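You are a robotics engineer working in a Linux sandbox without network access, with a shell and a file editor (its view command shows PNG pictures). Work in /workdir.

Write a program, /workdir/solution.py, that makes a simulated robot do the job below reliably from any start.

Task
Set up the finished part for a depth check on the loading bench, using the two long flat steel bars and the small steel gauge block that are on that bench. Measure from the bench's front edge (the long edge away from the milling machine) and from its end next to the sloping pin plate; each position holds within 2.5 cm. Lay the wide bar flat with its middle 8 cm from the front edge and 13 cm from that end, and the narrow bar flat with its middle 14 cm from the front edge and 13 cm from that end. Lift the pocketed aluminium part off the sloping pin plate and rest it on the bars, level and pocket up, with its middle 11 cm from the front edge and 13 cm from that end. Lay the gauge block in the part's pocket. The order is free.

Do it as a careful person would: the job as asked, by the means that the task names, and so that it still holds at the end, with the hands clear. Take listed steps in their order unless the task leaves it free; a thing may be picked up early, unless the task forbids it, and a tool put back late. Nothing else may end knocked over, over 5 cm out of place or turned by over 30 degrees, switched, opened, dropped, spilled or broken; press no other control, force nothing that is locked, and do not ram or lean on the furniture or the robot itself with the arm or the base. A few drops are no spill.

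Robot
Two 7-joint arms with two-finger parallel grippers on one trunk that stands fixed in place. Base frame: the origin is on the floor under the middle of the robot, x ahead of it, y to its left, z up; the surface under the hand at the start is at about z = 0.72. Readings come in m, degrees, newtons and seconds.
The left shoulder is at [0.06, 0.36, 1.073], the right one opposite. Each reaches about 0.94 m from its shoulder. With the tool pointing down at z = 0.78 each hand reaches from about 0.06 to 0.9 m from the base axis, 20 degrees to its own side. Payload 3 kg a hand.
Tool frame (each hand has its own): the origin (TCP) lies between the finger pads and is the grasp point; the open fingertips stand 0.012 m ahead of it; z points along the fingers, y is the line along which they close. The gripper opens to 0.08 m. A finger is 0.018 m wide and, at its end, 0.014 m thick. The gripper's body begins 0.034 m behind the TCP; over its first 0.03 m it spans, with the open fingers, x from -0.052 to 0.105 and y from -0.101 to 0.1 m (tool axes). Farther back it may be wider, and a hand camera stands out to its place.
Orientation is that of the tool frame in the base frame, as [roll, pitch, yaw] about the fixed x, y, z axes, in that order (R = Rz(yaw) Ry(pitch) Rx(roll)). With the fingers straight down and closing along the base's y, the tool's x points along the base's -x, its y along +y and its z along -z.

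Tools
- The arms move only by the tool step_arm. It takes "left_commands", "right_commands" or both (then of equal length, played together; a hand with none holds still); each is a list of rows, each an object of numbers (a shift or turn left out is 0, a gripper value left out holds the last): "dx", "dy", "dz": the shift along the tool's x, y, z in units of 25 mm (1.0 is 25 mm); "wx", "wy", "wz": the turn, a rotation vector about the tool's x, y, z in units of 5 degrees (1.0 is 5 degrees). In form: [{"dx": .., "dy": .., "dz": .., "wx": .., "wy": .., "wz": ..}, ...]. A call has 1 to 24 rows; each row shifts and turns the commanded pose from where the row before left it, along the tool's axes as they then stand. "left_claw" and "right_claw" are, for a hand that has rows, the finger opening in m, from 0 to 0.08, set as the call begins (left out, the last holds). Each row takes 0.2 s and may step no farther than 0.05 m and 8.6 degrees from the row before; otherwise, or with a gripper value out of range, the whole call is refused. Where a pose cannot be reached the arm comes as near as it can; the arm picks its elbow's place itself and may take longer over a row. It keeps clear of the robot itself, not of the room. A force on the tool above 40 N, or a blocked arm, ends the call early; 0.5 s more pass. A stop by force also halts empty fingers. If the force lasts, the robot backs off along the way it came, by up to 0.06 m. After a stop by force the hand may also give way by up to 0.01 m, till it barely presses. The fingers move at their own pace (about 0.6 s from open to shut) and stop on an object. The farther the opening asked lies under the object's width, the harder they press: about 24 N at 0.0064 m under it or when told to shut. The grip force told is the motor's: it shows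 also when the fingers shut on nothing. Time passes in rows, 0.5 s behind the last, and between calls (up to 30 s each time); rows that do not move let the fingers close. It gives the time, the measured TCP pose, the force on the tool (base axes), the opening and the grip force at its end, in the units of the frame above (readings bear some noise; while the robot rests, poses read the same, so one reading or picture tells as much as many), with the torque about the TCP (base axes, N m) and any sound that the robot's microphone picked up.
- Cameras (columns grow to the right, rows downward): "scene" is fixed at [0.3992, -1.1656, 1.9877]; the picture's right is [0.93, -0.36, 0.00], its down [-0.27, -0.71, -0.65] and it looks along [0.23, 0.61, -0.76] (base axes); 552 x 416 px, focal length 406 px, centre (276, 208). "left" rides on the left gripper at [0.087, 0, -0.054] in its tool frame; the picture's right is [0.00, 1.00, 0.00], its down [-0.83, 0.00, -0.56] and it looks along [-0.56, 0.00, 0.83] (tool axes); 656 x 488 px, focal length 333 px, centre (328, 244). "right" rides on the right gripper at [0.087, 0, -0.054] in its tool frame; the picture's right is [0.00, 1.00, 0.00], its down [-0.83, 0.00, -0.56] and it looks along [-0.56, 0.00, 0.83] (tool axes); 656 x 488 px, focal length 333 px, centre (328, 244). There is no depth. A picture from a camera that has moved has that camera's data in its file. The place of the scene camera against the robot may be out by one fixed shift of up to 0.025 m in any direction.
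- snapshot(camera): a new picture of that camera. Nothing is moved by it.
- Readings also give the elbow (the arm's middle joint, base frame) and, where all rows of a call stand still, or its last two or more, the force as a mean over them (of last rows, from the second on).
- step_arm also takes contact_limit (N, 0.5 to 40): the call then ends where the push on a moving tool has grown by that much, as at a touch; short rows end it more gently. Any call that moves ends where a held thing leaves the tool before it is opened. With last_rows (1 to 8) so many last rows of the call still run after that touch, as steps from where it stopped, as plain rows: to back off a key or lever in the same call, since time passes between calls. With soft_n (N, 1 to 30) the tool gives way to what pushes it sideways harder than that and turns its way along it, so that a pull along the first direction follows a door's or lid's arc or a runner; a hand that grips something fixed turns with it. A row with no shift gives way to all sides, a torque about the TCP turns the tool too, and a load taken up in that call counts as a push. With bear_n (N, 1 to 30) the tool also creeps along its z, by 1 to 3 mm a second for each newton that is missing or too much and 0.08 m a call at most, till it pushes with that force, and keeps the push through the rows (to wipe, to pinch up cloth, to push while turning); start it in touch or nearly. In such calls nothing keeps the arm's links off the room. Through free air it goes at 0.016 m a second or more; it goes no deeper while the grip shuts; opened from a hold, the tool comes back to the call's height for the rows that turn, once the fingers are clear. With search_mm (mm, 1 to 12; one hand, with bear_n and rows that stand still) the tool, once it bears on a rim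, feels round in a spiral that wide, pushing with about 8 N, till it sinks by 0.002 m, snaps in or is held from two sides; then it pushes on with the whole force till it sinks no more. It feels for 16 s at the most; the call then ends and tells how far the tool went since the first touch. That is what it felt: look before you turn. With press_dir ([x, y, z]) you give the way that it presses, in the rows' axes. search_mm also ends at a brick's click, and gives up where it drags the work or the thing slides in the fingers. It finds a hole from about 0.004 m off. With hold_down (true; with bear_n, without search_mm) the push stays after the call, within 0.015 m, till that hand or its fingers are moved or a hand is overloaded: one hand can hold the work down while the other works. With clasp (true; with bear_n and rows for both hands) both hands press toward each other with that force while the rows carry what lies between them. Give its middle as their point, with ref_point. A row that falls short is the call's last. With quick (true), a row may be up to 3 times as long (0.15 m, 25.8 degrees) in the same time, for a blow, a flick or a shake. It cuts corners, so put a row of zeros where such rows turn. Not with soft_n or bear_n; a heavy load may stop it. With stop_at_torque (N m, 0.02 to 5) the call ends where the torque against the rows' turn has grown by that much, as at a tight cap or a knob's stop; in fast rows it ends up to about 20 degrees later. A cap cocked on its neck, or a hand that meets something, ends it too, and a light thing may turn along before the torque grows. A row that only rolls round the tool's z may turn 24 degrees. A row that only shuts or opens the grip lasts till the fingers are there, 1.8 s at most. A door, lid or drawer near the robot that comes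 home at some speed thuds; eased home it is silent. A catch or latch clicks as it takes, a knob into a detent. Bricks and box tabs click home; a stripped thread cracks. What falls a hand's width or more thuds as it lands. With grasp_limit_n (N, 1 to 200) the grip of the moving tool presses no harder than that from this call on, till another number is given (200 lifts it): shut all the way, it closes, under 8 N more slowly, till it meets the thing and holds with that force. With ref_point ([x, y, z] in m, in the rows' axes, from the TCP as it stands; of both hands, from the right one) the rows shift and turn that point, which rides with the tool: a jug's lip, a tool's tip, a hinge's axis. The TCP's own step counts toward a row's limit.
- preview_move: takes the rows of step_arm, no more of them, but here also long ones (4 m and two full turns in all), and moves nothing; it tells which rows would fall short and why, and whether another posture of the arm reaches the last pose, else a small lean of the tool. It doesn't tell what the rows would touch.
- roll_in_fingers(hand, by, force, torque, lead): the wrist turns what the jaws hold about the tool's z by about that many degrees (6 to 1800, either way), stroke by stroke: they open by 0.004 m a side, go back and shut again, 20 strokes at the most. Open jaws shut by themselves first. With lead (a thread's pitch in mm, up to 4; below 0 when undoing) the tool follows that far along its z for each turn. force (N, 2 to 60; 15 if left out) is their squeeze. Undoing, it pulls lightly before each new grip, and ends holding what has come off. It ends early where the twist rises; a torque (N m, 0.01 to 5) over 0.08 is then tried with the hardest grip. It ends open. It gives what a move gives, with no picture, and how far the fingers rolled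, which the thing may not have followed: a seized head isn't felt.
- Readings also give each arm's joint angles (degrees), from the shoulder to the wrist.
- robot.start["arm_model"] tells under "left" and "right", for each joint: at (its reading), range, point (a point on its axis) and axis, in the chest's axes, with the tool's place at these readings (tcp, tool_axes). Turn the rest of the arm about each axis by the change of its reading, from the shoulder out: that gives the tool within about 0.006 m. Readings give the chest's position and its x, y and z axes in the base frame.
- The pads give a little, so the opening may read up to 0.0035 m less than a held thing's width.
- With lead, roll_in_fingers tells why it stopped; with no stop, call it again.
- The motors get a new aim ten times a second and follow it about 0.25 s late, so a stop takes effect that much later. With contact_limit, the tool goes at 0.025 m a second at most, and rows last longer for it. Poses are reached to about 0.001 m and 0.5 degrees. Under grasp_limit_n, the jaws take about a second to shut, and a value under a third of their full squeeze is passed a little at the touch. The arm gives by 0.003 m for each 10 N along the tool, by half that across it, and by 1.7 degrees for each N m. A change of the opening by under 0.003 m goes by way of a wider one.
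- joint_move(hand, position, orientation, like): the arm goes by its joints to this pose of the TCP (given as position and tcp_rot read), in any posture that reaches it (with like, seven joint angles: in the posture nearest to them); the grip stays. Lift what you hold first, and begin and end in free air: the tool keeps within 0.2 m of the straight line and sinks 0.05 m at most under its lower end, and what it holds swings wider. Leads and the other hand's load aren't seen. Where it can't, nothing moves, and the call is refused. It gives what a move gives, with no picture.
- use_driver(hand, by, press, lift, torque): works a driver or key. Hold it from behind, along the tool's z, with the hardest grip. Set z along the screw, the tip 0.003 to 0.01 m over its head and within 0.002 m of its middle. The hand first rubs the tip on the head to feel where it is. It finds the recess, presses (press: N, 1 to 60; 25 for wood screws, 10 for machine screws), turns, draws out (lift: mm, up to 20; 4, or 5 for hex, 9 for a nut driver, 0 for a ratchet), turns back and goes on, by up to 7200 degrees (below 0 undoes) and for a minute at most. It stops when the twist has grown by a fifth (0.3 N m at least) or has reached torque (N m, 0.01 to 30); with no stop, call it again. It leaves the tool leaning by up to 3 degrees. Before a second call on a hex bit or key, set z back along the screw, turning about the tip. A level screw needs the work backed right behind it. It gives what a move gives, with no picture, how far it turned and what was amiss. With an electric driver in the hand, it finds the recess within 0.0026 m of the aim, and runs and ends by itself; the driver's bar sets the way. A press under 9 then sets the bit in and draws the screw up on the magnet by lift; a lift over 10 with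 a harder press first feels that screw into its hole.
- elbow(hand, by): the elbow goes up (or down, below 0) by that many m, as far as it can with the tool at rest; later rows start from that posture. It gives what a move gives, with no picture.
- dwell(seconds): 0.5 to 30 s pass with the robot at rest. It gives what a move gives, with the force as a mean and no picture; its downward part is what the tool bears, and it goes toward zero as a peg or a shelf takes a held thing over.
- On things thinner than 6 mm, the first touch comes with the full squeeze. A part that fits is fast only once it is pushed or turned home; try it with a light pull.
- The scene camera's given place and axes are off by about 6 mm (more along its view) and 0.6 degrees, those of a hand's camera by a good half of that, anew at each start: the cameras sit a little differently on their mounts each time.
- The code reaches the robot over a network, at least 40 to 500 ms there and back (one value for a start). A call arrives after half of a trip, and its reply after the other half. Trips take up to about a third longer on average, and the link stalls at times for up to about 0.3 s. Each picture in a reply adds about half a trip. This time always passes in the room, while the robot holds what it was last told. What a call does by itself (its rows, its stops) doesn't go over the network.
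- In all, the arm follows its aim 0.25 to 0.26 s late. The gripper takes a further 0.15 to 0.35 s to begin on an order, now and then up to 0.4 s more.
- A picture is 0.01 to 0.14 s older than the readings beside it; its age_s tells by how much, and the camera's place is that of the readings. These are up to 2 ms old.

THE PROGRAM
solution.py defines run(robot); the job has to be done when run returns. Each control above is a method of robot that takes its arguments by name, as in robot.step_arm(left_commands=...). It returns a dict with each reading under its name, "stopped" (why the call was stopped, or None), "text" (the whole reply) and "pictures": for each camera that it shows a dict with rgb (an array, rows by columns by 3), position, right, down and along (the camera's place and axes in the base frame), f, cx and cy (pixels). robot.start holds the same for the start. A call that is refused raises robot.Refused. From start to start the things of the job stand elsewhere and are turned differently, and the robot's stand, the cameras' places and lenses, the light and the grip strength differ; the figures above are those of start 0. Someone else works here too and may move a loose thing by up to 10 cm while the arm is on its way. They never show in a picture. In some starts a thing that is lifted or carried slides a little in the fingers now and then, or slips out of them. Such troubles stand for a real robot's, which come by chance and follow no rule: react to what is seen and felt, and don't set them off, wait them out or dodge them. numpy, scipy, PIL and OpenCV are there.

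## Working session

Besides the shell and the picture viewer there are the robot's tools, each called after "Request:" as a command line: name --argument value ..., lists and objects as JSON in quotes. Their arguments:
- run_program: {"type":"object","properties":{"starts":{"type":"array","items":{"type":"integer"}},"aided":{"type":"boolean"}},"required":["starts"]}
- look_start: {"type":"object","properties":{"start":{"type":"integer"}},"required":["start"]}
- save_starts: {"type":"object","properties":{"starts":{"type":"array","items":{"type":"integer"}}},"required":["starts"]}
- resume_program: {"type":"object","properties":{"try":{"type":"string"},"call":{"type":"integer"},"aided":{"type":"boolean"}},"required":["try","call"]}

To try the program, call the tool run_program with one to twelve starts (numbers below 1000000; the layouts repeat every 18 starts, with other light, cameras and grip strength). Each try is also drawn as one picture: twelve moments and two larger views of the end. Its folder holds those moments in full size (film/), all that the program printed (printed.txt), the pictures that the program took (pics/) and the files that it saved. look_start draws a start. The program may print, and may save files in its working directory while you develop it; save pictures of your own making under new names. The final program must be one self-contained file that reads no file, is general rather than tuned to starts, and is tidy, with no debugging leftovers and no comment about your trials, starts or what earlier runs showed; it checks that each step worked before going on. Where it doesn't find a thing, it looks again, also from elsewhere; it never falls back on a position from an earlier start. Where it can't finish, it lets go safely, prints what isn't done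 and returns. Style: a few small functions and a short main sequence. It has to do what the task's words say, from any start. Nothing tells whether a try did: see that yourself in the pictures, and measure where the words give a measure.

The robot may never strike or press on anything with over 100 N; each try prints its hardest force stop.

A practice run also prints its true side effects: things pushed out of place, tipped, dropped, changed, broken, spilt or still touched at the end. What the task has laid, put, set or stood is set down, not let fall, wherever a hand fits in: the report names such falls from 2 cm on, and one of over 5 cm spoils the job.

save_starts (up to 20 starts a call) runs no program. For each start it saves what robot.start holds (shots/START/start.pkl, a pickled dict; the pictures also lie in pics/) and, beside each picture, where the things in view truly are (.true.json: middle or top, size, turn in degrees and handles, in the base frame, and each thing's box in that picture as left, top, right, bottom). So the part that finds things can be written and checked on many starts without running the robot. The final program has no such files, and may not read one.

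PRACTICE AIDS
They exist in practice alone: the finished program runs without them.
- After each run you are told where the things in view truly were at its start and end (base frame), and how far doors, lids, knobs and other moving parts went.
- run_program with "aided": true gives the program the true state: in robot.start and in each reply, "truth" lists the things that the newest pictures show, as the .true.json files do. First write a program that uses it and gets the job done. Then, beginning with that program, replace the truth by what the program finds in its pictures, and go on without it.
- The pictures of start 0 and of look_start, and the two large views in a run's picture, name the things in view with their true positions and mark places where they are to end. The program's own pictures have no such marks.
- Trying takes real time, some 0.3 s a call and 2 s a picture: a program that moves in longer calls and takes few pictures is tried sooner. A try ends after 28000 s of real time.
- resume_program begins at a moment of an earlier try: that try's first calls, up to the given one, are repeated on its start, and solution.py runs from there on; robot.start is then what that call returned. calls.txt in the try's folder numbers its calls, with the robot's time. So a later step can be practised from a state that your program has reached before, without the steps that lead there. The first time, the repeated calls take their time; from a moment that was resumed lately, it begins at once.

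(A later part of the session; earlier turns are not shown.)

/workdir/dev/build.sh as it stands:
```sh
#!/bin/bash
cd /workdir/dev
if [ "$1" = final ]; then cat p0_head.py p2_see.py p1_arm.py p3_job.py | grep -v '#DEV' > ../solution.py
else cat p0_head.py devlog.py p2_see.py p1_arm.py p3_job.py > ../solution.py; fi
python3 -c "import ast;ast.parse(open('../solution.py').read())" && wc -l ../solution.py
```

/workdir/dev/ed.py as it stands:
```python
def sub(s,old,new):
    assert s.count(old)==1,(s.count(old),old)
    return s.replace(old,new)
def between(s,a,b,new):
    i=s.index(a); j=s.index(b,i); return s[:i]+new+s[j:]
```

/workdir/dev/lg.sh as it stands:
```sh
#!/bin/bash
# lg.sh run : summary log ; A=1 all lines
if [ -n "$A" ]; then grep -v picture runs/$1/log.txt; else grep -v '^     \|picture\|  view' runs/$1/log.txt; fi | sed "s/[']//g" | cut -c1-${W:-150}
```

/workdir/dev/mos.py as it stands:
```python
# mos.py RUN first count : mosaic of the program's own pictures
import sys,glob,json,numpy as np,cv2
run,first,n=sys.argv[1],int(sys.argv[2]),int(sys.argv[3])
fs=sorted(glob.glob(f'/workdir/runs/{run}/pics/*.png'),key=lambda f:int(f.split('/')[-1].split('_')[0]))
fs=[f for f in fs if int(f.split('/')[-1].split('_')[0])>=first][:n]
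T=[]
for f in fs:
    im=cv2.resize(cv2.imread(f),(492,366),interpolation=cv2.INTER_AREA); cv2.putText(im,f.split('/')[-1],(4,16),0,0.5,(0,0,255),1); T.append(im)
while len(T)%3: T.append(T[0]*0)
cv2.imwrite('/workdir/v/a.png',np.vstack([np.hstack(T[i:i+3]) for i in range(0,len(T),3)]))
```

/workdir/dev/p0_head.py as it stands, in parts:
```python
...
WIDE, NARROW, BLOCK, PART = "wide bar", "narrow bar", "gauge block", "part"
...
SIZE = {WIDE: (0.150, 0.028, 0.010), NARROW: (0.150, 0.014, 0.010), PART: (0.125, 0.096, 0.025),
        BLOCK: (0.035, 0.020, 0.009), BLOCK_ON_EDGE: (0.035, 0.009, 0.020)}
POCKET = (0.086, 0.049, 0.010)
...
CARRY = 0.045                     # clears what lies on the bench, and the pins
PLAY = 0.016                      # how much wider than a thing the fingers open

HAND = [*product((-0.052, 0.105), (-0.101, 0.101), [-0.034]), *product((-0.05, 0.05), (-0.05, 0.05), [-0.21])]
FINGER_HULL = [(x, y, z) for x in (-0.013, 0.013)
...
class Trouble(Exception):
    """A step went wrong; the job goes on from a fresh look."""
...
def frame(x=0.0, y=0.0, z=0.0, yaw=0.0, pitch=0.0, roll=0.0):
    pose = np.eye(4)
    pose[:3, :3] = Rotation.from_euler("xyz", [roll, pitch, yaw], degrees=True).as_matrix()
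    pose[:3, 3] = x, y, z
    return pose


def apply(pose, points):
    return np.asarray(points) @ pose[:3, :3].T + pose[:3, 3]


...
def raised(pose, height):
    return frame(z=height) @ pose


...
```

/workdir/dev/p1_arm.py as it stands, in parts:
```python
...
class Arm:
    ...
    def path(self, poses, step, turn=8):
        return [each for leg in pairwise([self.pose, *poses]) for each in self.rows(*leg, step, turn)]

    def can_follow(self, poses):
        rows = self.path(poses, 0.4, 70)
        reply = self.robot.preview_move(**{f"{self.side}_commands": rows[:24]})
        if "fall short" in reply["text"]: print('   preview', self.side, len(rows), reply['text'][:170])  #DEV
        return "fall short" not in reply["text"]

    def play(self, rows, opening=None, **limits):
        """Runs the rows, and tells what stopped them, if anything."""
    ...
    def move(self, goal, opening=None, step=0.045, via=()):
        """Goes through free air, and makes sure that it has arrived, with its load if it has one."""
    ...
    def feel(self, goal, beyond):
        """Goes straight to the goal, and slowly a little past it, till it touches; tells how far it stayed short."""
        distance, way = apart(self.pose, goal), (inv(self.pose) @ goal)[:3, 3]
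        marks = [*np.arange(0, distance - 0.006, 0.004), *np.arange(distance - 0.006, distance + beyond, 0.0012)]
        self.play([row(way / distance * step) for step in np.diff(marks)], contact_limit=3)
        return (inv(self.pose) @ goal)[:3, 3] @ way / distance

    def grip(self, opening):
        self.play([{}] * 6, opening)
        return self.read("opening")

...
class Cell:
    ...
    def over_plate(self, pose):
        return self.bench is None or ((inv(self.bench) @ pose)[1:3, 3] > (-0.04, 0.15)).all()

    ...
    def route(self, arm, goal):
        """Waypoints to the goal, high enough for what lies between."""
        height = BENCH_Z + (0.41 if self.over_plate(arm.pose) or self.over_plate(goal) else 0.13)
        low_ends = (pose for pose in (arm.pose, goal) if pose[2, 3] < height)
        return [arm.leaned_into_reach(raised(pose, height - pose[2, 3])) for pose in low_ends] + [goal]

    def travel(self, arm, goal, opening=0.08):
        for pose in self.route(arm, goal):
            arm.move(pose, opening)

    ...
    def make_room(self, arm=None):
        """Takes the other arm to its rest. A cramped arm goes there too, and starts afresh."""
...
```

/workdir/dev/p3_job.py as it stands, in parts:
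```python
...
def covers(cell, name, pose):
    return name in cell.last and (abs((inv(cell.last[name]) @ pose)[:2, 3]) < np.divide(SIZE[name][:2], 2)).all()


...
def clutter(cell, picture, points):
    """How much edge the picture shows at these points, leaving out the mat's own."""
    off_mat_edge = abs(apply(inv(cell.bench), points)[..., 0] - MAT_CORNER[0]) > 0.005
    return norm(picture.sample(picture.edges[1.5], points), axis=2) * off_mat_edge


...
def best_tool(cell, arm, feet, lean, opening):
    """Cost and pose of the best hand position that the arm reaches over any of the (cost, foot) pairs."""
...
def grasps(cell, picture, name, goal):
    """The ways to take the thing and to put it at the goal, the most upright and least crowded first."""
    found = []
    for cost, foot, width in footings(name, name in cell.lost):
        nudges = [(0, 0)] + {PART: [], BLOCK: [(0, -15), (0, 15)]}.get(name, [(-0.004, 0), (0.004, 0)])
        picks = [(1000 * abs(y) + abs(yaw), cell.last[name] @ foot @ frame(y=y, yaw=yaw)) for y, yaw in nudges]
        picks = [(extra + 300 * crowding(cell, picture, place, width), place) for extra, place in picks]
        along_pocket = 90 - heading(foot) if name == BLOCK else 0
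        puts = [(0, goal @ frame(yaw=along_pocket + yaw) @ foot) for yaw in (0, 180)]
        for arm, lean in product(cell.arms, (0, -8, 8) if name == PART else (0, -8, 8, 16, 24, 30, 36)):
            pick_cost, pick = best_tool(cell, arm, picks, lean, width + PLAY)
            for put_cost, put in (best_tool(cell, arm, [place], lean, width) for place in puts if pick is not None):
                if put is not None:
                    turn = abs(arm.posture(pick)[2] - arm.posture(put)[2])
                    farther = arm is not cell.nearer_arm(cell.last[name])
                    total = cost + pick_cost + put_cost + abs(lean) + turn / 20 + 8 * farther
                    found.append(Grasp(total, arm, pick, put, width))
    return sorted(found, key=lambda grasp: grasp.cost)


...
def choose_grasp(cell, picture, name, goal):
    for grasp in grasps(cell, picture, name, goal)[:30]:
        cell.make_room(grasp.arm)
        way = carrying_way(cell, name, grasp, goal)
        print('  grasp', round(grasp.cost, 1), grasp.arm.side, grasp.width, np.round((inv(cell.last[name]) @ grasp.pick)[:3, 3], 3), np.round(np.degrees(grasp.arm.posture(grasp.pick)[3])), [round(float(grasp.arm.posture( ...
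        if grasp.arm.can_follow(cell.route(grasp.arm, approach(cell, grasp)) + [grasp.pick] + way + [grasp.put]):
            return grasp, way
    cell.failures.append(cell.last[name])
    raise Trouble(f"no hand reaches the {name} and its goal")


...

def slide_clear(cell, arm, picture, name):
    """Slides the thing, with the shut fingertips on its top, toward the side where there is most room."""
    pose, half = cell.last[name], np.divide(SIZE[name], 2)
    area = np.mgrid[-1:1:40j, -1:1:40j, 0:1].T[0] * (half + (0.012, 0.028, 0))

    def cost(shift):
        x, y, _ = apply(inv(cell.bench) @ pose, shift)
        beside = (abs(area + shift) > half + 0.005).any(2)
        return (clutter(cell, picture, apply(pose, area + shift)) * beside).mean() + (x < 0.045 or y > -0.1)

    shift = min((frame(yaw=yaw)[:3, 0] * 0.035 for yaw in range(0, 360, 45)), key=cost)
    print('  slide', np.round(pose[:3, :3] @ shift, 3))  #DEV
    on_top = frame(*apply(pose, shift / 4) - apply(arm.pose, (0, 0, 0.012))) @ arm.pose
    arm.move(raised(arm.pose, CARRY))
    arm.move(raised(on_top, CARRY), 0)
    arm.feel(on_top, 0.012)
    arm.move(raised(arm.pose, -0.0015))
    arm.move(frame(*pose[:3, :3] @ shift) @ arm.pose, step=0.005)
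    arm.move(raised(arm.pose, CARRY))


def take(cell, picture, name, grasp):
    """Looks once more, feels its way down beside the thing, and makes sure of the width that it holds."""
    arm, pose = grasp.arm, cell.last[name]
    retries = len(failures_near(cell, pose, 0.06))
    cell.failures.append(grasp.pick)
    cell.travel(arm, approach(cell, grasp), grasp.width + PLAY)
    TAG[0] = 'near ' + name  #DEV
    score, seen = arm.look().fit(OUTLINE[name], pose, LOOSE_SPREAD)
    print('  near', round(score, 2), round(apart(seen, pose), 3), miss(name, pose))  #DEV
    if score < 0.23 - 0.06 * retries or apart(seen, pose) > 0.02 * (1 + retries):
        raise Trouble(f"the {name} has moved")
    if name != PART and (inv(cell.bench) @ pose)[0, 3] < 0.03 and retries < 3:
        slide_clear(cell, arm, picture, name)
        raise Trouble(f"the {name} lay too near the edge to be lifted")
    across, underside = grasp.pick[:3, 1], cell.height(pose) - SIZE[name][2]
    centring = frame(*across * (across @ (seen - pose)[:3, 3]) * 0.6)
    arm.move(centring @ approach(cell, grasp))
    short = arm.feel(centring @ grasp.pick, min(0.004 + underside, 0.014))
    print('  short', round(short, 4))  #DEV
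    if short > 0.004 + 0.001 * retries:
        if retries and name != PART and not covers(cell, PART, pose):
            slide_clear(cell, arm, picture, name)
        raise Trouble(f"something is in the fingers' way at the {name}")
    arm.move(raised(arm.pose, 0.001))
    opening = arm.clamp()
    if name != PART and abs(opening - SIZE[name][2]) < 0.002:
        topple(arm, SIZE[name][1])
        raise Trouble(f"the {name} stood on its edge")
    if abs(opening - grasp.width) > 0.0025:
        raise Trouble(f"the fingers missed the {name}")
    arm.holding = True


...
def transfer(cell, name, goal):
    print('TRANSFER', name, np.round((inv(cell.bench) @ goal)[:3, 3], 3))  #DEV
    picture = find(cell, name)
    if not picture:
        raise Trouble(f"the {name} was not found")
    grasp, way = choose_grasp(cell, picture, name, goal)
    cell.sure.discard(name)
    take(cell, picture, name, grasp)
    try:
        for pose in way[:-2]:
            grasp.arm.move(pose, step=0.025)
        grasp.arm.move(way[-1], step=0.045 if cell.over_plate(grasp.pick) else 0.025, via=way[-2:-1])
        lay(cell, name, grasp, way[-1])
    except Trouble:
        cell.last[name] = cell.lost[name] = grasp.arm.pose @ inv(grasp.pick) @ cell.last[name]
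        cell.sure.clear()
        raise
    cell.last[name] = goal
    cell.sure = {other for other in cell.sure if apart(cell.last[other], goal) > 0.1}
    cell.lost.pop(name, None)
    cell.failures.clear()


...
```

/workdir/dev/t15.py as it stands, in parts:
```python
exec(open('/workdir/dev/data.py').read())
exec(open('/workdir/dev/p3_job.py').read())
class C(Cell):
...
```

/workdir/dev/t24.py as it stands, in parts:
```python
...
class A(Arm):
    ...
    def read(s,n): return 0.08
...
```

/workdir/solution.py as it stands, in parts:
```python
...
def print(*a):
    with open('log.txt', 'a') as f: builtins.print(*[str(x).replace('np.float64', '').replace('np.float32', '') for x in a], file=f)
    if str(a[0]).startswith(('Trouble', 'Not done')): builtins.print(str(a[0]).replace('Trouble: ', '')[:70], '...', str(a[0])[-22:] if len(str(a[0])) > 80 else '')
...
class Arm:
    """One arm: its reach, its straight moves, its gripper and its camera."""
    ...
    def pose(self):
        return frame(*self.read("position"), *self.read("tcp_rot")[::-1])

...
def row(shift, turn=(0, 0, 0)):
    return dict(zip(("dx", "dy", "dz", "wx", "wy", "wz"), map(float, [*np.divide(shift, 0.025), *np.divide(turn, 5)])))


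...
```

```bash
cd /workdir; A=1 W=210 dev/lg.sh 023_start4003 | awk '/TRANSFER/{n++} n>=1 && n<=2' | head -42; echo; W=200 dev/lg.sh 023_start104 | awk '/TRANSFER/{n++} n>=1 && n<=2' | head -30
```

```text
TRANSFER wide bar [ 0.08 -0.13  0.01]
  view right 15 0 [ 0.015 -0.307  0.01 ]
      57.5 r [0.4829, -0.1747, 0.902] F [0.0, 0.0, -0.5] o 0.0799 0.1 [13, 6, 10, 137, 4, 47, 20]  
  inspect wide bar 0.54 e-2 1 -2 y-1 t0/0 [((0.28), e-10 -8 27 y-1 t0/0)]
  grasp 4.4 right 0.028 [ 0.    -0.     0.002] [ 0. -0.  0.] [0.386, 20.337, 0.527, 7.558]
      63.5 r [0.4724, -0.1784, 0.85] F [-1.0, -0.6, -0.2] o 0.0439 0.1 [8, 9, 15, 147, -5, 25, -62]  
      64.6 r [0.4712, -0.1788, 0.7772] F [-0.8, -0.1, 0.9] o 0.0439 0.0 [12, 22, 9, 145, -14, 14, -55]  
  near 0.41 0.002 e-3 1 0 y-1 t0/0
  slide [ 0.035 -0.001  0.   ]
      65.8 r [0.4712, -0.1784, 0.8229] F [-0.3, 0.1, 0.1] o 0.0439 0.1 [8, 14, 14, 147, -10, 20, -58]  
      67.4 r [0.4815, -0.1781, 0.7854] F [0.4, 0.7, -0.3] o 0.0 26.1 [10, 21, 10, 144, -14, 16, -56]  
      71.5 r [0.481, -0.1778, 0.7423] F [0.8, -0.4, -0.5] o 0.0 26.2 [14, 28, 6, 141, -17, 11, -53] stopped in row 17 (right hand): the force on the tool change 
      72.3 r [0.481, -0.1778, 0.7423] F [-1.3, -0.8, 5.2] o 0.0 25.9 [14, 29, 7, 141, -17, 11, -53]  
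      74.3 r [0.5009, -0.1774, 0.7424] F [0.4, 0.5, -0.2] o 0.0001 0.1 [12, 30, 8, 138, -17, 13, -54] stopped in row 8 (right hand): the force on the tool passed its limit at 40 N (the readings are from after t
Trouble: the right arm stopped: stopped in row 8 (right hand): the force on the tool passed its limit at 40 N (the readings are from after the stop); the commanded pose is now the measured one
      75.9 r [0.5003, -0.1779, 0.8021] F [-1.2, 0.3, 0.0] o 0.0 0.0 [8, 20, 13, 141, -13, 20, -57]  
  view right 15 0 [ 0.016 -0.309  0.01 ]
      77.4 r [0.5003, -0.1768, 0.8491] F [-0.8, 0.4, 0.3] o 0.0795 0.1 [5, 12, 16, 142, -8, 26, -61]  
      81.8 r [0.484, -0.1792, 0.9025] F [0.0, 0.6, -0.3] o 0.0795 0.2 [11, 6, 10, 137, 4, 47, 19]  
  inspect wide bar 0.43 e-1 1 -2 y-0 t0/0 [((0.22), e-13 10 31 y-1 t0/0)]
TRANSFER wide bar [ 0.08 -0.13  0.01]
  view right 15 0 [ 0.036 -0.308  0.01 ]
      83.8 r [0.5023, -0.1776, 0.9016] F [1.2, 0.4, -0.2] o 0.0795 0.0 [11, 9, 10, 133, 3, 49, 19]  
  inspect wide bar 0.5 e-1 1 -2 y-0 t0/0 [((0.13), e-8 -18 24 y-1 t0/0)]
  grasp 19.1 right 0.028 [0.    0.    0.002] [0. 0. 0.] [0.404, 23.719, 0.527, 7.558]
      89.8 r [0.4937, -0.1777, 0.8503] F [-0.5, -0.4, -0.1] o 0.0438 0.0 [4, 12, 17, 143, -8, 26, -63]  
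      91.0 r [0.4917, -0.1772, 0.7763] F [-0.4, 0.4, 0.6] o 0.0438 0.1 [9, 24, 11, 141, -16, 16, -56]  
  near 0.44 0.0 e-2 1 0 y-0 t0/0
      92.0 r [0.492, -0.1766, 0.7772] F [0.9, -1.1, -0.5] o 0.0438 0.1 [9, 24, 11, 141, -17, 16, -57]  
      96.0 r [0.4929, -0.1752, 0.7324] F [0.7, 0.0, 0.0] o 0.0438 0.0 [12, 31, 7, 138, -20, 11, -54] stopped in row 17 (right hand): the force on the tool change 
  short 0.0004
      96.7 r [0.4928, -0.1756, 0.7333] F [-0.6, -0.2, 0.2] o 0.0438 0.0 [12, 31, 7, 138, -20, 11, -54]  
      98.9 r [0.4927, -0.1756, 0.7333] F [-0.4, -1.1, 0.2] o 0.0279 34.8 [12, 31, 7, 138, -20, 11, -54]  
      99.7 r [0.4927, -0.1757, 0.7333] F [-1.1, -0.5, 2.4] o 0.0279 34.8 [12, 31, 7, 138, -20, 11, -54]  
      101.0 r [0.5265, -0.1778, 0.7775] F [1.0, 0.0, -3.3] o 0.0279 35.3 [7, 26, 12, 135, -16, 20, -58]  
      104.4 r [0.5381, 0.0001, 0.7764] F [0.3, 0.8, -2.5] o 0.0279 35.0 [23, 37, 13, 115, -16, 30, -42]  
      105.2 r [0.537, 0.0008, 0.7777] F [0.0, 0.4, -2.9] o 0.0279 34.1 [23, 37, 13, 115, -16, 30, -42]  
      108.9 r [0.5373, 0.001, 0.7333] F [-1.0, 0.7, -2.2] o 0.0279 35.0 [25, 43, 11, 112, -18, 26, -40] stopped in row 15 (right hand): the force on the tool change 
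  short 0.0013
      110.6 r [0.5374, 0.001, 0.7333] F [0.1, 0.3, -2.5] o 0.0279 34.5 [25, 43, 11, 112, -18, 26, -40]  
      112.6 r [0.5375, 0.001, 0.7333] F [0.1, -0.3, 0.1] o 0.0358 0.1 [24, 43, 12, 112, -18, 27, -41]  
      113.6 r [0.5366, 0.0003, 0.779] F [0.2, 0.2, -0.2] o 0.0358 0.0 [22, 37, 14, 115, -16, 30, -42]  

TRANSFER wide bar [ 0.08 -0.13  0.01]
  inspect wide bar 0.54 e-2 -0 -0 y0 t0/0 [((0.18), e-12 26 21 y0 t0/0)]
  grasp 20.4 right 0.028 [0.    0.    0.005] [ 0. -4.  0.] [0.711, 39.677, 0.675, 11.985]
  near 0.15 0.009 e-52 -26 0 y7 t0/0
Trouble: the wide bar has moved
  inspect wide bar 0.35 e-2 0 0 y-0 t0/0 [((0.21), e-26 -17 39 y-0 t0/0)]
TRANSFER wide bar [ 0.08 -0.13  0.01]
  inspect wide bar 0.4 e-1 0 1 y-0 t0/0 [((0.22), e-17 9 27 y-0 t0/0)]
Trouble: no hand reaches the wide bar and its goal
```

```bash
cd /workdir; python3 dev/mos.py 023_start104 45 6
```

```text
(no output)
```

View /workdir/v/a.png

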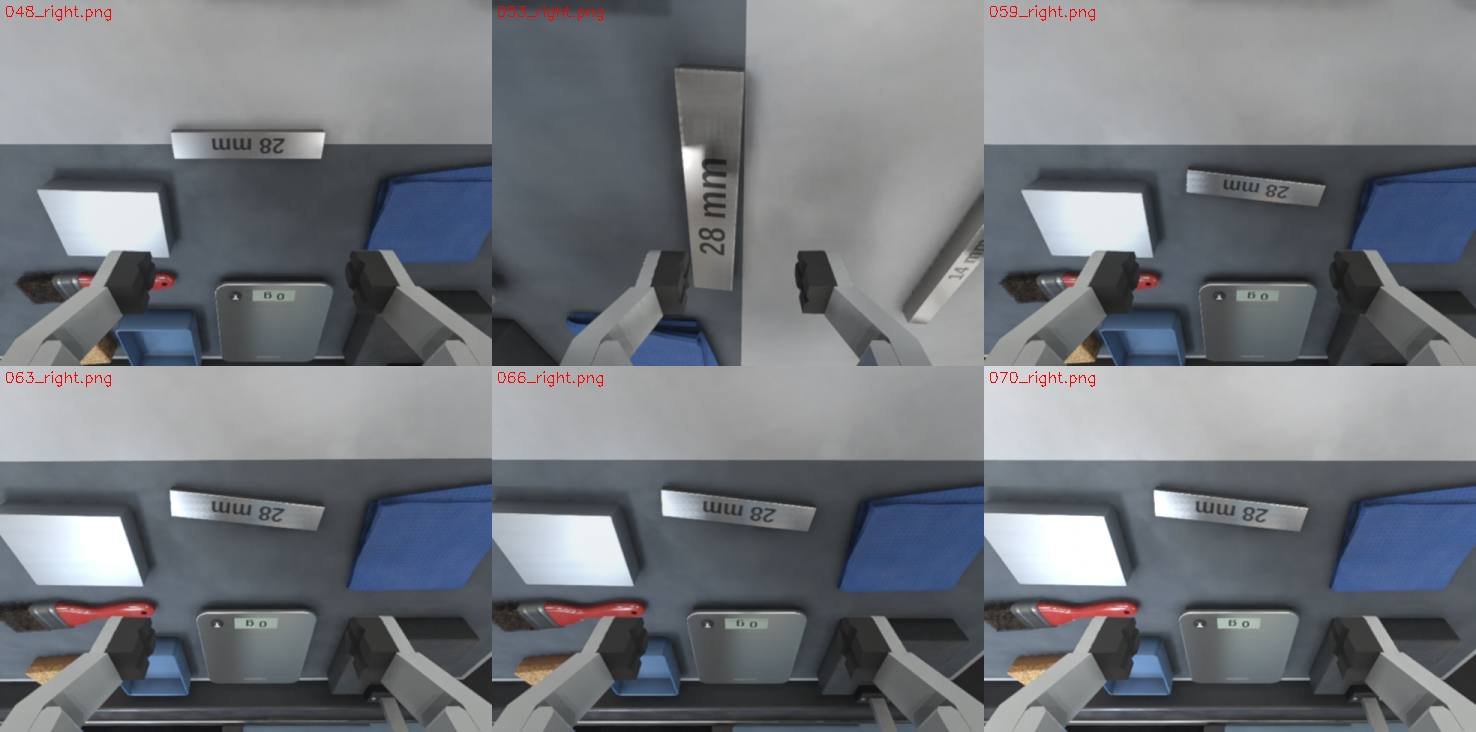

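```bash
cd /workdir; cat dev/exp.sh; cat dev/x_unwind.py | head -20; grep -n "65.8\|67.4\|71.5\|72.3\|64.6\|74.3" runs/023_start4003/calls.txt; cat > dev/x_slide.py <<'EOF'
def run(robot):
    arm = Arm.__new__(Arm)
    arm.robot, arm.side, arm.reply, arm.holding, arm.mid_twist = robot, 'right', robot.start, False, 45
    arm.shoulder = np.array([0.06, -0.36, 1.073])
    import builtins
    R = arm.pose[:3, :3]
    for k in range(22):
        r = robot.step_arm(right_commands=[row(R.T @ (0.0018, 0, 0)), {}, {}])
        builtins.print(r['right_position'], r['right_contact_force'], r['right_ft_torque'], (r['stopped'] or '')[:60])
EOF
dev/exp.sh x_slide.py; tail -12 solution.py
```

```text
#!/bin/bash
cd /workdir/dev; cat p0_head.py devlog.py p2_see.py p1_arm.py p3_job.py $1 > ../solution.py

def run(robot):
    cell = Cell(robot)
    find_bench(cell)
    r, l = cell.arms
    cell.view(cell.plate @ frame(-0.14, 0.19), 0.25, arms=[r])
    cell.travel(r, frame(0.39, 0.373, 1.0, 90, 0) @ DOWN @ frame(roll=14))
    for z in (1.07, 1.13, 1.16):
        r.play(r.rows(r.pose, raised(r.pose, z - r.pose[2, 3]), 0.02, 8))
        print('cramped', r.cramped, r.posture(r.pose)[0])
    cell.view(cell.bench @ frame(0.11, -0.13), 0.25)
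    print('cramped', r.cramped)
    cell.make_room(l)
    cell.travel(l, frame(0.6, 0.05, 0.8) @ DOWN)
    for x in (0.7, 0.84):
        l.play(l.rows(l.pose, frame(x, 0.0, 0.8) @ DOWN, 0.02, 8))
        print('cramped', l.cramped, l.posture(l.pose)[0])
    Arm.cramped = property(lambda s: s is l)
    cell.make_room(l)
    print(l.reply['text'])
40:40 64.6 s step_arm
42:42 65.8 s step_arm
43:43 67.4 s step_arm
44:44 71.5 s step_arm
45:45 72.3 s step_arm
46:46 74.3 s step_arm
99:99 167.4 s step_arm
        print(f"Trouble: {trouble}")
    undone = [name for name in (WIDE, NARROW, PART, BLOCK) if not at_goal(cell, name)]
    print(f"Not done; not in place: {', '.join(undone)}." if undone else "Done: the set-up is in place.")
def run(robot):
    arm = Arm.__new__(Arm)
    arm.robot, arm.side, arm.reply, arm.holding, arm.mid_twist = robot, 'right', robot.start, False, 45
    arm.shoulder = np.array([0.06, -0.36, 1.073])
    import builtins
    R = arm.pose[:3, :3]
    for k in range(22):
        r = robot.step_arm(right_commands=[row(R.T @ (0.0018, 0, 0)), {}, {}])
        builtins.print(r['right_position'], r['right_contact_force'], r['right_ft_torque'], (r['stopped'] or '')[:60])
```

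Request:
resume_program --try "023_start4003" --call 45 --aided true

```text
start 4003: the program ran to its end; ended at 98 s after 22 calls; force stops 1, the hardest at 40 N; side effects: parallel is still touched; picture: runs/024_start4003/film.png
truly, at the start (base frame, m): steel parallel middle [0.475, -0.179, 0.725], turned -90.0 degrees; loading bench top top [0.81, -0.47, 0.72], turned -90.0 degrees; steel parallel middle [0.671, -0.415, 0.725], turned -90.0 degrees; milled part middle [0.316, 0.323, 0.946], turned -90.0 degrees; gauge block middle [0.724, -0.381, 0.724], turned -90.0 degrees
truly, at the end (base frame, m): steel parallel middle [0.511, -0.179, 0.725], turned -91.0 degrees; loading bench top top [0.81, -0.47, 0.72], turned -90.0 degrees; steel parallel middle [0.671, -0.415, 0.725], turned -90.0 degrees; milled part middle [0.316, 0.323, 0.946], turned -90.0 degrees; gauge block middle [0.724, -0.381, 0.724], turned -90.0 degrees; wiping cloth middle [0.805, -0.124, 0.73], turned -87.0 degrees; aluminium blank middle [0.8, -0.504, 0.732], turned -92.0 degrees
truly, parts that move: digital scale tare button slides from 0 (shut) to 2 (open) mm: -0 at the start, -0 to -0 on the way, -0 at the end
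[0.483, -0.1771, 0.7422] [-0.9, -0.8, 5.5] [0.0, 0.06, -0.01] 
[0.4848, -0.1774, 0.7422] [-2.3, 0.5, 4.5] [0.04, 0.04, 0.03] 
[0.4866, -0.1768, 0.7421] [-1.6, 0.7, 5.8] [0.03, 0.03, 0.04] 
[0.4884, -0.1766, 0.7421] [-1.8, -1.0, 3.5] [0.01, 0.03, 0.01] 
[0.4896, -0.1769, 0.7421] [-1.7, 1.1, 2.4] [0.03, 0.1, 0.01] 
[0.4918, -0.1774, 0.7421] [-2.1, 0.0, 5.0] [0.05, 0.1, -0.01] 
[0.4941, -0.1776, 0.7421] [-1.2, -1.1, 5.1] [0.01, 0.06, 0.01] 
[0.4952, -0.1772, 0.7421] [-1.7, -0.1, 4.2] [0.01, 0.09, -0.03] 
[0.4973, -0.1773, 0.7422] [-1.7, 1.0, 5.3] [0.02, 0.1, 0.03] 
[0.4992, -0.1771, 0.7422] [-2.1, 0.8, 5.1] [0.04, 0.08, 0.05] 
[0.5009, -0.1775, 0.7424] [-1.6, -0.4, 4.7] [0.03, 0.01, 0.01] 
[0.5034, -0.1775, 0.7422] [-1.6, 0.0, 5.4] [0.05, 0.07, 0.02] 
[0.5044, -0.1777, 0.7424] [-2.6, 1.2, 6.6] [0.03, 0.04, 0.03] 
[0.5061, -0.1782, 0.7421] [-3.0, 0.7, 6.2] [0.05, 0.07, -0.03] 
[0.5076, -0.1786, 0.7422] [-2.7, 0.3, 6.8] [0.05, 0.03, 0.04] 
[0.5098, -0.1784, 0.7421] [-1.7, 0.3, 4.7] [0.03, 0.05, 0.01] 
[0.5113, -0.1779, 0.742] [-3.4, -0.8, 6.6] [0.04, 0.08, 0.06] 
[0.514, -0.1779, 0.7421] [-0.5, 1.3, 2.7] [0.01, 0.01, -0.01] 
[0.515, -0.1779, 0.7421] [-2.2, 0.0, 3.2] [0.04, 0.08, 0.02] 
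[0.5171, -0.1781, 0.7421] [-1.7, 0.1, 4.3] [0.03, 0.01, 0.02] 
[0.5178, -0.1781, 0.742] [-3.9, -0.9, 5.8] [0.04, 0.04, 0.03] 
[0.5195, -0.1782, 0.742] [-1.2, -0.7, 0.5] [0.01, 0.01, 0.02] stopped in row 2 (right hand): the force on the tool passed
```

```bash
cd /workdir; cat > dev/x_slide.py <<'EOF'
def run(robot):
    import builtins
    arm = Arm.__new__(Arm)
    arm.robot, arm.side, arm.reply, arm.holding, arm.mid_twist = robot, 'right', robot.start, False, 45
    arm.shoulder = np.array([0.06, -0.36, 1.073])
    def slide(d, opening, press):
        arm.play(arm.path([raised(arm.pose, 0.012)], 0.02), opening); arm.grip(opening)
        arm.feel(raised(arm.pose, 0.742 - arm.pose[2, 3]), 0.004)
        arm.play(arm.path([raised(arm.pose, -press)], 0.02))
        f = arm.read('contact_force')[2]
        stop = arm.play(arm.path([frame(d) @ arm.pose], 0.005))
        return f"{f:.0f}N{'STOP' if stop else ''}"
    slide(0.03, 0, 0.0015)
    for opening, press in ((0, 0.0015), (0.004, 0.0015), (0, 0.0007), (0.004, 0.0007)):
        builtins.print(opening, press, [slide(d, opening, press) for d in (0.035, -0.03) * 6], arm.read('position'))
EOF
dev/exp.sh x_slide.py
```

```text
(no output)
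```

Request:
resume_program --try "023_start4003" --call 45 --aided true

```text
start 4003: the program ran to its end; ended at 485 s after 245 calls; force stops 0; side effects: none; picture: runs/025_start4003/film.png
truly, at the start (base frame, m): steel parallel middle [0.475, -0.179, 0.725], turned -90.0 degrees; loading bench top top [0.81, -0.47, 0.72], turned -90.0 degrees; steel parallel middle [0.671, -0.415, 0.725], turned -90.0 degrees; milled part middle [0.316, 0.323, 0.946], turned -90.0 degrees; gauge block middle [0.724, -0.381, 0.724], turned -90.0 degrees
truly, at the end (base frame, m): steel parallel middle [0.546, -0.173, 0.725], turned -91.0 degrees; loading bench top top [0.81, -0.47, 0.72], turned -90.0 degrees; steel parallel middle [0.671, -0.415, 0.725], turned -90.0 degrees; milled part middle [0.316, 0.323, 0.946], turned -90.0 degrees; gauge block middle [0.724, -0.381, 0.724], turned -90.0 degrees; wiping cloth middle [0.805, -0.124, 0.73], turned -87.0 degrees; aluminium blank middle [0.8, -0.504, 0.732], turned -92.0 degrees; digital scale middle [1.02, -0.309, 0.729], turned -90.0 degrees; height gauge middle [1.035, -0.084, 0.858], turned -90.0 degrees
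0 0.0015 ['5N', '5N', '2N', '3N', '5N', '5N', '3N', '3N', '3N', '3N', '2N', '2N'] [0.5413, -0.178, 0.7421]
0.004 0.0015 ['2N', '5N', '3N', '2N', '3N', '2N', '3N', '2N', '4N', '3N', '5N', '2N'] [0.5699, -0.1769, 0.7421]
0 0.0007 ['1N', '0N', '-1N', '-1N', '1N', '-0N', '-0N', '0N', '-0N', '1N', '-0N', '-0N'] [0.5984, -0.1754, 0.7382]
0.004 0.0007 ['0N', '-2N', '-0N', '0N', '0N', '0N', '0N', '1N', '-1N', '-0N', '-0N', '0N'] [0.6267, -0.1736, 0.738]
```

```bash
cd /workdir; cat > dev/x_slide.py <<'EOF'
def run(robot):
    import builtins
    arm = Arm.__new__(Arm)
    arm.robot, arm.side, arm.reply, arm.holding, arm.mid_twist = robot, 'right', robot.start, False, 45
    arm.shoulder = np.array([0.06, -0.36, 1.073])
    def slide(x, opening, press):
        arm.play(arm.path([raised(arm.pose, 0.012)], 0.02), opening); arm.grip(opening)
        arm.feel(raised(arm.pose, 0.742 - arm.pose[2, 3]), 0.004)
        arm.play(arm.path([raised(arm.pose, -press)], 0.02))
        f = arm.read('contact_force')[2]
        stop = arm.play(arm.path([frame(x - arm.pose[0, 3]) @ arm.pose], 0.005))
        if stop: builtins.print(arm.reply['text'][:900])
        return f"{f:.0f}N{'STOP@%.3f' % arm.pose[0, 3] if stop else ''}"
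    for opening, press in ((0, 0.0018), (0.004, 0.0018)):
        builtins.print(opening, press, [slide(x, opening, press) for x in (0.522, 0.487) * 10], arm.read('position'))
EOF
dev/exp.sh x_slide.py
```

```text
(no output)
```

Request:
resume_program --try "023_start4003" --call 45 --aided true

```text
start 4003: the program ran to its end; ended at 408 s after 200 calls; force stops 3, the hardest at 40 N; side effects: parallel is still touched; picture: runs/026_start4003/film.png
truly, at the start (base frame, m): steel parallel middle [0.475, -0.179, 0.725], turned -90.0 degrees; loading bench top top [0.81, -0.47, 0.72], turned -90.0 degrees; steel parallel middle [0.671, -0.415, 0.725], turned -90.0 degrees; milled part middle [0.316, 0.323, 0.946], turned -90.0 degrees; gauge block middle [0.724, -0.381, 0.724], turned -90.0 degrees
truly, at the end (base frame, m): steel parallel middle [0.465, -0.17, 0.725], turned -101.0 degrees; loading bench top top [0.81, -0.47, 0.72], turned -90.0 degrees; steel parallel middle [0.671, -0.415, 0.725], turned -90.0 degrees; milled part middle [0.316, 0.323, 0.946], turned -90.0 degrees; gauge block middle [0.724, -0.381, 0.724], turned -90.0 degrees; wiping cloth middle [0.805, -0.124, 0.73], turned -87.0 degrees
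.6, 14.5, -55.1]
right_elbow: [0.2878, -0.3045, 1.3016]
right joints allow a turn about the tool's z of: [230.0, -190.0]
chest position: [0.0001, -0.0, 1.0728]
chest axes: [[1.0, 0.0, 0.0], [0.0, 1.0, 0.0], [0.0, 0.0, 1.0]]
stops so far: 1, the hardest at 40 N
stopped in row 12 (right hand): the force on the tool passed its limit at 40 N (the readin
time_s: 97.1
left_position: [0.3417, 0.6611, 1.2799]
left_tcp_rot: [-180.0, -0.2, -150.3]
left_contact_force: [0.3, 0.5, 0.7]
left_ft_torque: [-0.02, 0.01, 0.0]
left_opening: 0.0802
left_grasp_force: 0.1
left_joint angles: [-18.5, -27.0, -20.9, 113.0, -9.4, 92.6, -8.0]
left_elbow: [-0.0203, 0.366, 1.39]
right_position: [0.5109, -0.1774, 0.7423]
right_tcp_rot: [-180.0, 0.0, -90.9]
right_contact_force: [-0.6, 0.0, 1.3]
right_ft_torque: [0.03, 0.01, 0.0]
right_opening: 0.0001
right_grasp_force: 0.1
right_joint angles: [11.1, 30.8, 8.0, 136.0, -17.2, 14.1, -54.4]
right_elbow: [0.2856, -0.3058, 1.3026]
right joints allow a turn about the tool's z of: [230.0, -190.0]
chest position: [0.0001, -0.0, 1.0728]
chest axes: [[1.0, 0.0, 0.0], [0.0, 1.0, 0.0], [0.0, 0.0, 1.0]]
stops so far: 2, the hardest at 40 N
stopped in row 9 (right hand): the force on the tool passed its limit at 40 N (the reading
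0 0.0018 ['4NSTOP@0.516', '4N', '6NSTOP@0.511', '2N', '6N', '4N', '5N', '5N', '4N', '5N', '5N', '5N', '3N', '2N', '5N', '5N', '2N', '2N', '3N', '5N'] [0.4868, -0.1765, 0.7421]
time_s: 349.6
left_position: [0.3417, 0.661, 1.28]
left_tcp_rot: [-180.0, -0.2, -150.3]
left_contact_force: [-0.4, 0.4, -0.9]
left_ft_torque: [0.02, -0.01, 0.0]
left_opening: 0.0802
left_grasp_force: 0.1
left_joint angles: [-18.5, -27.0, -20.9, 113.0, -9.3, 92.6, -8.1]
left_elbow: [-0.0203, 0.366, 1.39]
right_position: [0.4934, -0.1772, 0.7425]
right_tcp_rot: [180.0, 0.0, -90.9]
right_contact_force: [0.4, 0.1, 0.7]
right_ft_torque: [-0.03, -0.02, -0.04]
right_opening: 0.0039
right_grasp_force: 0.1
right_joint angles: [7.9, 29.9, 10.6, 138.5, -24.1, 13.1, -48.4]
right_elbow: [0.2829, -0.313, 1.3074]
right joints allow a turn about the tool's z of: [230.0, -190.0]
chest position: [0.0001, -0.0, 1.0728]
chest axes: [[1.0, 0.0, 0.0], [0.0, 1.0, 0.0], [0.0, 0.0, 1.0]]
stops so far: 3, the hardest at 40 N
stopped in row 5 (right hand): the force on the tool passed its limit at 40 N (the readin
0.004 0.0018 ['5N', '5N', '6N', '6N', '6N', '3N', '5N', '6N', '6N', '5N', '5N', '4N', '4NSTOP@0.493', '4N', '3N', '6N', '6N', '4N', '5N', '5N'] [0.4875, -0.1771, 0.7423]
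```

```bash
cd /workdir/dev; cat > /tmp/e.py <<'EOF'
import sys; sys.path.insert(0,'/workdir/dev')
from ed import *
p='/workdir/dev/p0_head.py'; s=open(p).read()
s=sub(s,'''PLAY = 0.016                      # how much wider than a thing the fingers open
''','''PLAY = 0.016                      # how much wider than a thing the fingers open
LEANS = (0, -8, 8, 16, 24, 30, 36)  # of the hand, to reach farther
''')
open(p,'w').write(s)
p='/workdir/dev/p3_job.py'; s=open(p).read()
s=sub(s,'(0, -8, 8) if name == PART else (0, -8, 8, 16, 24, 30, 36)','LEANS[:3] if name == PART else LEANS')
s=sub(s,'''    cell.failures.append(cell.last[name])
    raise Trouble(f"no hand reaches the {name} and its goal")
''','''    return None, None
''')
s=sub(s,'''    if name != PART and (inv(cell.bench) @ pose)[0, 3] < 0.03 and retries < 3:
        slide_clear(cell, arm, picture, name)
        raise Trouble(f"the {name} lay too near the edge to be lifted")
''','')
s=sub(s,'''    arm.move(raised(arm.pose, 0.001))
    opening''','''    at_edge = name != PART and (inv(cell.bench) @ pose)[0, 3] < 0.04   # a finger may hang over it
    arm.move(raised(arm.pose, 0.0025 if at_edge else 0.001))
    opening''')
s=between(s,'def slide_clear','def take(','''def slide(cell, arm, on_top, shift):
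    """Sets the shut fingertips on a thing's top and, if they find it at its height, slides it."""
    cell.travel(arm, raised(on_top, CARRY), 0)
    if abs(arm.feel(on_top, 0.008)) < 0.006:
        arm.move(raised(arm.pose, -0.0015))
        arm.move(frame(*shift) @ arm.pose, step=0.005)
    arm.move(raised(arm.pose, CARRY))


def slide_clear(cell, arm, picture, name):
    """Slides a crowded thing toward the side where there is most room."""
    pose, half = cell.last[name], np.divide(SIZE[name], 2)
    area = np.mgrid[-1:1:40j, -1:1:40j, 0:1].T[0] * (half + (0.012, 0.028, 0))

    def cost(shift):
        x, y, _ = apply(inv(cell.bench) @ pose, shift)
        beside = (abs(area + shift) > half + 0.005).any(2)
        return (clutter(cell, picture, apply(pose, area + shift)) * beside).mean() + (x < 0.045 or y > -0.1)

    shift = min((frame(yaw=yaw)[:3, 0] * 0.035 for yaw in range(0, 360, 45)), key=cost)
    print('  slide', np.round(pose[:3, :3] @ shift, 3))  #DEV
    on_top = frame(*apply(pose, shift / 4) - apply(arm.pose, (0, 0, 0.012))) @ arm.pose
    slide(cell, arm, on_top, pose[:3, :3] @ shift)


def slide_nearer(cell, name):
    """Slides a thing that no hand can grip toward the bench's free front strip."""
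    top = cell.last[name] @ frame(z=-POCKET[2] if name == PART else 0)
    x, y, _ = (inv(cell.bench) @ top)[:3, 3]
    shift = cell.bench[:3, :3] @ (0.12 - x, np.clip(y, -0.6, -0.25) - y, 0)
    feet = [(0, top @ frame(yaw=yaw)) for yaw in range(0, 360, 30)]
    for lean, arm in product(LEANS, cell.arms):
        _, on_top = best_tool(cell, arm, feet, lean, 0)
        if on_top is not None:
            cell.make_room(arm)
            if arm.can_follow(cell.route(arm, raised(on_top, CARRY)) + [on_top]):
                print('  nearer', arm.side, lean, np.round(shift, 3))  #DEV
                slide(cell, arm, on_top, shift * min(1, 0.06 / norm(shift)))
                return


def may_slide(cell, name):
    """Whether the thing lies on the bench, and not in the part's pocket."""
    return not cell.over_plate(cell.last[name]) and (name == PART or not covers(cell, PART, cell.last[name]))


''')
s=sub(s,'if retries and name != PART and not covers(cell, PART, pose):','if retries and name != PART and may_slide(cell, name):')
s=sub(s,'''    cell.sure.discard(name)
    take(''','''    cell.sure.discard(name)
    if not grasp:
        cell.failures.append(cell.last[name])
        if may_slide(cell, name):
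            slide_nearer(cell, name)
        raise Trouble(f"no hand reached the {name} and its goal")
    take(''')
open(p,'w').write(s)
EOF
python3 /tmp/e.py; ./build.sh; cd ..; grep -n "snapshot" runs/023_start104/calls.txt | sed -n 9,16p; W=200 dev/lg.sh 023_start104 | head -14; python3 dev/chk.py 023; grep -h "TRANSFER part" -A32 runs/023_start2001/log.txt | cut -c1-150 | tail -22
```

```text
941 ../solution.py
32:32 56.0 s snapshot
35:35 60.1 s snapshot
38:38 63.5 s snapshot
42:42 70.9 s snapshot
47:47 79.4 s snapshot
50:50 82.2 s snapshot
53:53 84.8 s snapshot
56:56 87.5 s snapshot
  camera right 0.6 [-0.0019 -0.0011 -0.0017]
  camera left 0.53 [-0.0017 -0.0001  0.0019]
   bench 0.81
  bench 0.49 e-2 -2 y0.0
  survey part [((0.38), e1 0 -2 y-0 t16/14), ((0.37), e1 0 -2 y-0 t14/14), ((0.37), e1 1 -3 y-0 t14/14)]
  inspect part 0.4 e1 1 -1 y-0 t14/14 [((0.18), e-13 8 26 y-1 t6/14)]
  survey wide bar [((0.3), e-3 -0 -1 y0 t0/0), ((0.22), e-3 18 0 y0 t0/0), ((0.18), e-1 -14 -3 y0 t0/0)]
  inspect wide bar 0.34 e-1 -0 1 y0 t0/0 [((0.18), e-14 -9 27 y0 t0/0)]
  survey narrow bar [((0.33), e-4 0 -1 y-1 t0/0), ((0.3), e-2 5 -2 y-0 t0/0), ((0.22), e271 414 -2 y-90 t0/0)]
  inspect narrow bar 0.5 e-1 -0 -2 y0 t0/0 [((0.28), e-11 -11 33 y0 t0/0)]
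  survey gauge block [((0.36), e-3 1 -1 y-3 t0/0), ((0.24), e364 -163 -0 y16 t0/0), ((0.17), e363 -135 1 y15 t0/0)]
  inspect gauge block 0.37 e-2 -2 1 y0 t0/0 [((0.17), e0 -94 -2 y16 t0/0)]
TRANSFER wide bar [ 0.08 -0.13  0.01]
  inspect wide bar 0.54 e-2 -0 -0 y0 t0/0 [((0.18), e-12 26 21 y0 t0/0)]
023_start1000 321.4s ['0.45 e-0 -2 y-0.1'] arms rrrrrr unwinds 0 previews 0 surveys 4
023_start104 943.4s ['0.49 e-2 -2 y0.0'] arms r unwinds 0 previews 0 surveys 91
023_start105 442.3s ['0.5 e0 1 y-0.3'] arms rrrrlr unwinds 0 previews 0 surveys 4
023_start111 297.0s ['0.51 e-0 -3 y0.1'] arms rrrlr unwinds 0 previews 0 surveys 4
023_start114 389.6s ['0.54 e-0 -1 y0.2'] arms rrrrrr unwinds 0 previews 0 surveys 4
023_start115 600.6s ['0.49 e1 1 y-0.2'] arms rrrrrrrrr unwinds 2 previews 0 surveys 4
023_start117 285.7s ['0.52 e1 1 y-0.2'] arms rrrr unwinds 0 previews 0 surveys 4
023_start2001 280.7s ['0.45 e0 0 y0.1'] arms rrlr unwinds 0 previews 0 surveys 4
023_start4003 332.1s ['0.51 e-2 0 y-0.4'] arms rrrrrr unwinds 0 previews 0 surveys 4
023_start6005 275.2s ['0.56 e1 -3 y-0.0'] arms rrrr unwinds 0 previews 0 surveys 4
      172.8 l [0.737, 0.1918, 1.0124] F [-0.7, -0.1, 0.2] o 0.0397 0.0 [33, 25, -24, 98, 23, 49, 44]  
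    picture 19 near part cpu 22
  near 0.48 0.001 e-1 -0 1 y0 t14/14
      173.8 l [0.7379, 0.1938, 1.0133] F [0.3, 0.3, 0.3] o 0.0397 0.0 [33, 25, -24, 98, 23, 49, 44]  
      178.2 l [0.747, 0.1839, 0.9691] F [0.3, 0.7, -0.5] o 0.0397 0.0 [32, 30, -22, 97, 26, 45, 43] stopped in row 18 (left hand): the force on the to
  short -0.001
      179.0 l [0.7464, 0.1842, 0.9705] F [-0.7, 0.3, 0.7] o 0.0397 0.1 [32, 30, -22, 97, 25, 45, 43]  
      181.4 l [0.746, 0.1845, 0.9703] F [-1.6, 2.5, -0.5] o 0.0237 43.6 [32, 30, -22, 97, 25, 45, 43]  
      182.2 l [0.7454, 0.1845, 0.9701] F [-2.6, 2.3, 0.9] o 0.0237 43.8 [32, 30, -22, 98, 25, 45, 43]  
      183.4 l [0.7461, 0.1844, 1.0149] F [0.7, -0.7, -6.8] o 0.0237 43.8 [32, 27, -23, 96, 23, 50, 45]  
      188.8 l [0.7937, 0.0887, 1.0391] F [0.6, 0.7, -6.8] o 0.0237 44.0 [19, 39, 0, 70, 6, 59, -80]  
      191.4 l [0.8067, 0.0636, 1.0456] F [-0.2, -0.1, -5.9] o 0.0237 44.1 [16, 45, 7, 60, 0, 64, -114]  
      196.3 l [0.6728, -0.1546, 0.7948] F [0.6, 0.4, -5.6] o 0.0237 43.9 [36, 68, 6, 52, -6, 56, -93]  
      197.1 l [0.6701, -0.1548, 0.7938] F [-0.2, -0.6, -6.8] o 0.0237 43.8 [37, 68, 6, 53, -7, 56, -92]  
      199.1 l [0.6697, -0.1542, 0.7727] F [0.6, -0.2, -6.1] o 0.0237 44.3 [37, 70, 6, 52, -7, 54, -92] stopped in row 7 (left hand): the force on the 
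  short 0.0139
      200.9 l [0.67, -0.1542, 0.7728] F [-0.1, 0.7, -5.5] o 0.0237 43.8 [37, 70, 6, 52, -7, 54, -92]  
      203.7 l [0.6692, -0.155, 0.7728] F [0.5, 0.4, 0.6] o 0.032 0.0 [37, 70, 6, 52, -7, 55, -92]  
      204.7 l [0.6695, -0.154, 0.819] F [0.5, -1.2, -1.6] o 0.032 0.0 [36, 64, 7, 56, -7, 57, -92]  
      207.5 l [0.6692, -0.1571, 1.1288] F [-0.6, -1.1, 0.5] o 0.0799 0.1 [36, 47, 10, 43, -7, 78, -92]  
      212.9 l [0.4082, 0.4916, 1.2472] F [0.4, -0.4, 0.1] o 0.0799 0.0 [-2, -35, -14, 125, -6, 88, -18]  
      215.5 l [0.3417, 0.6625, 1.2771] F [0.1, 0.1, -0.6] o 0.0799 0.0 [-15, -28, -24, 114, -11, 92, -7]  
```

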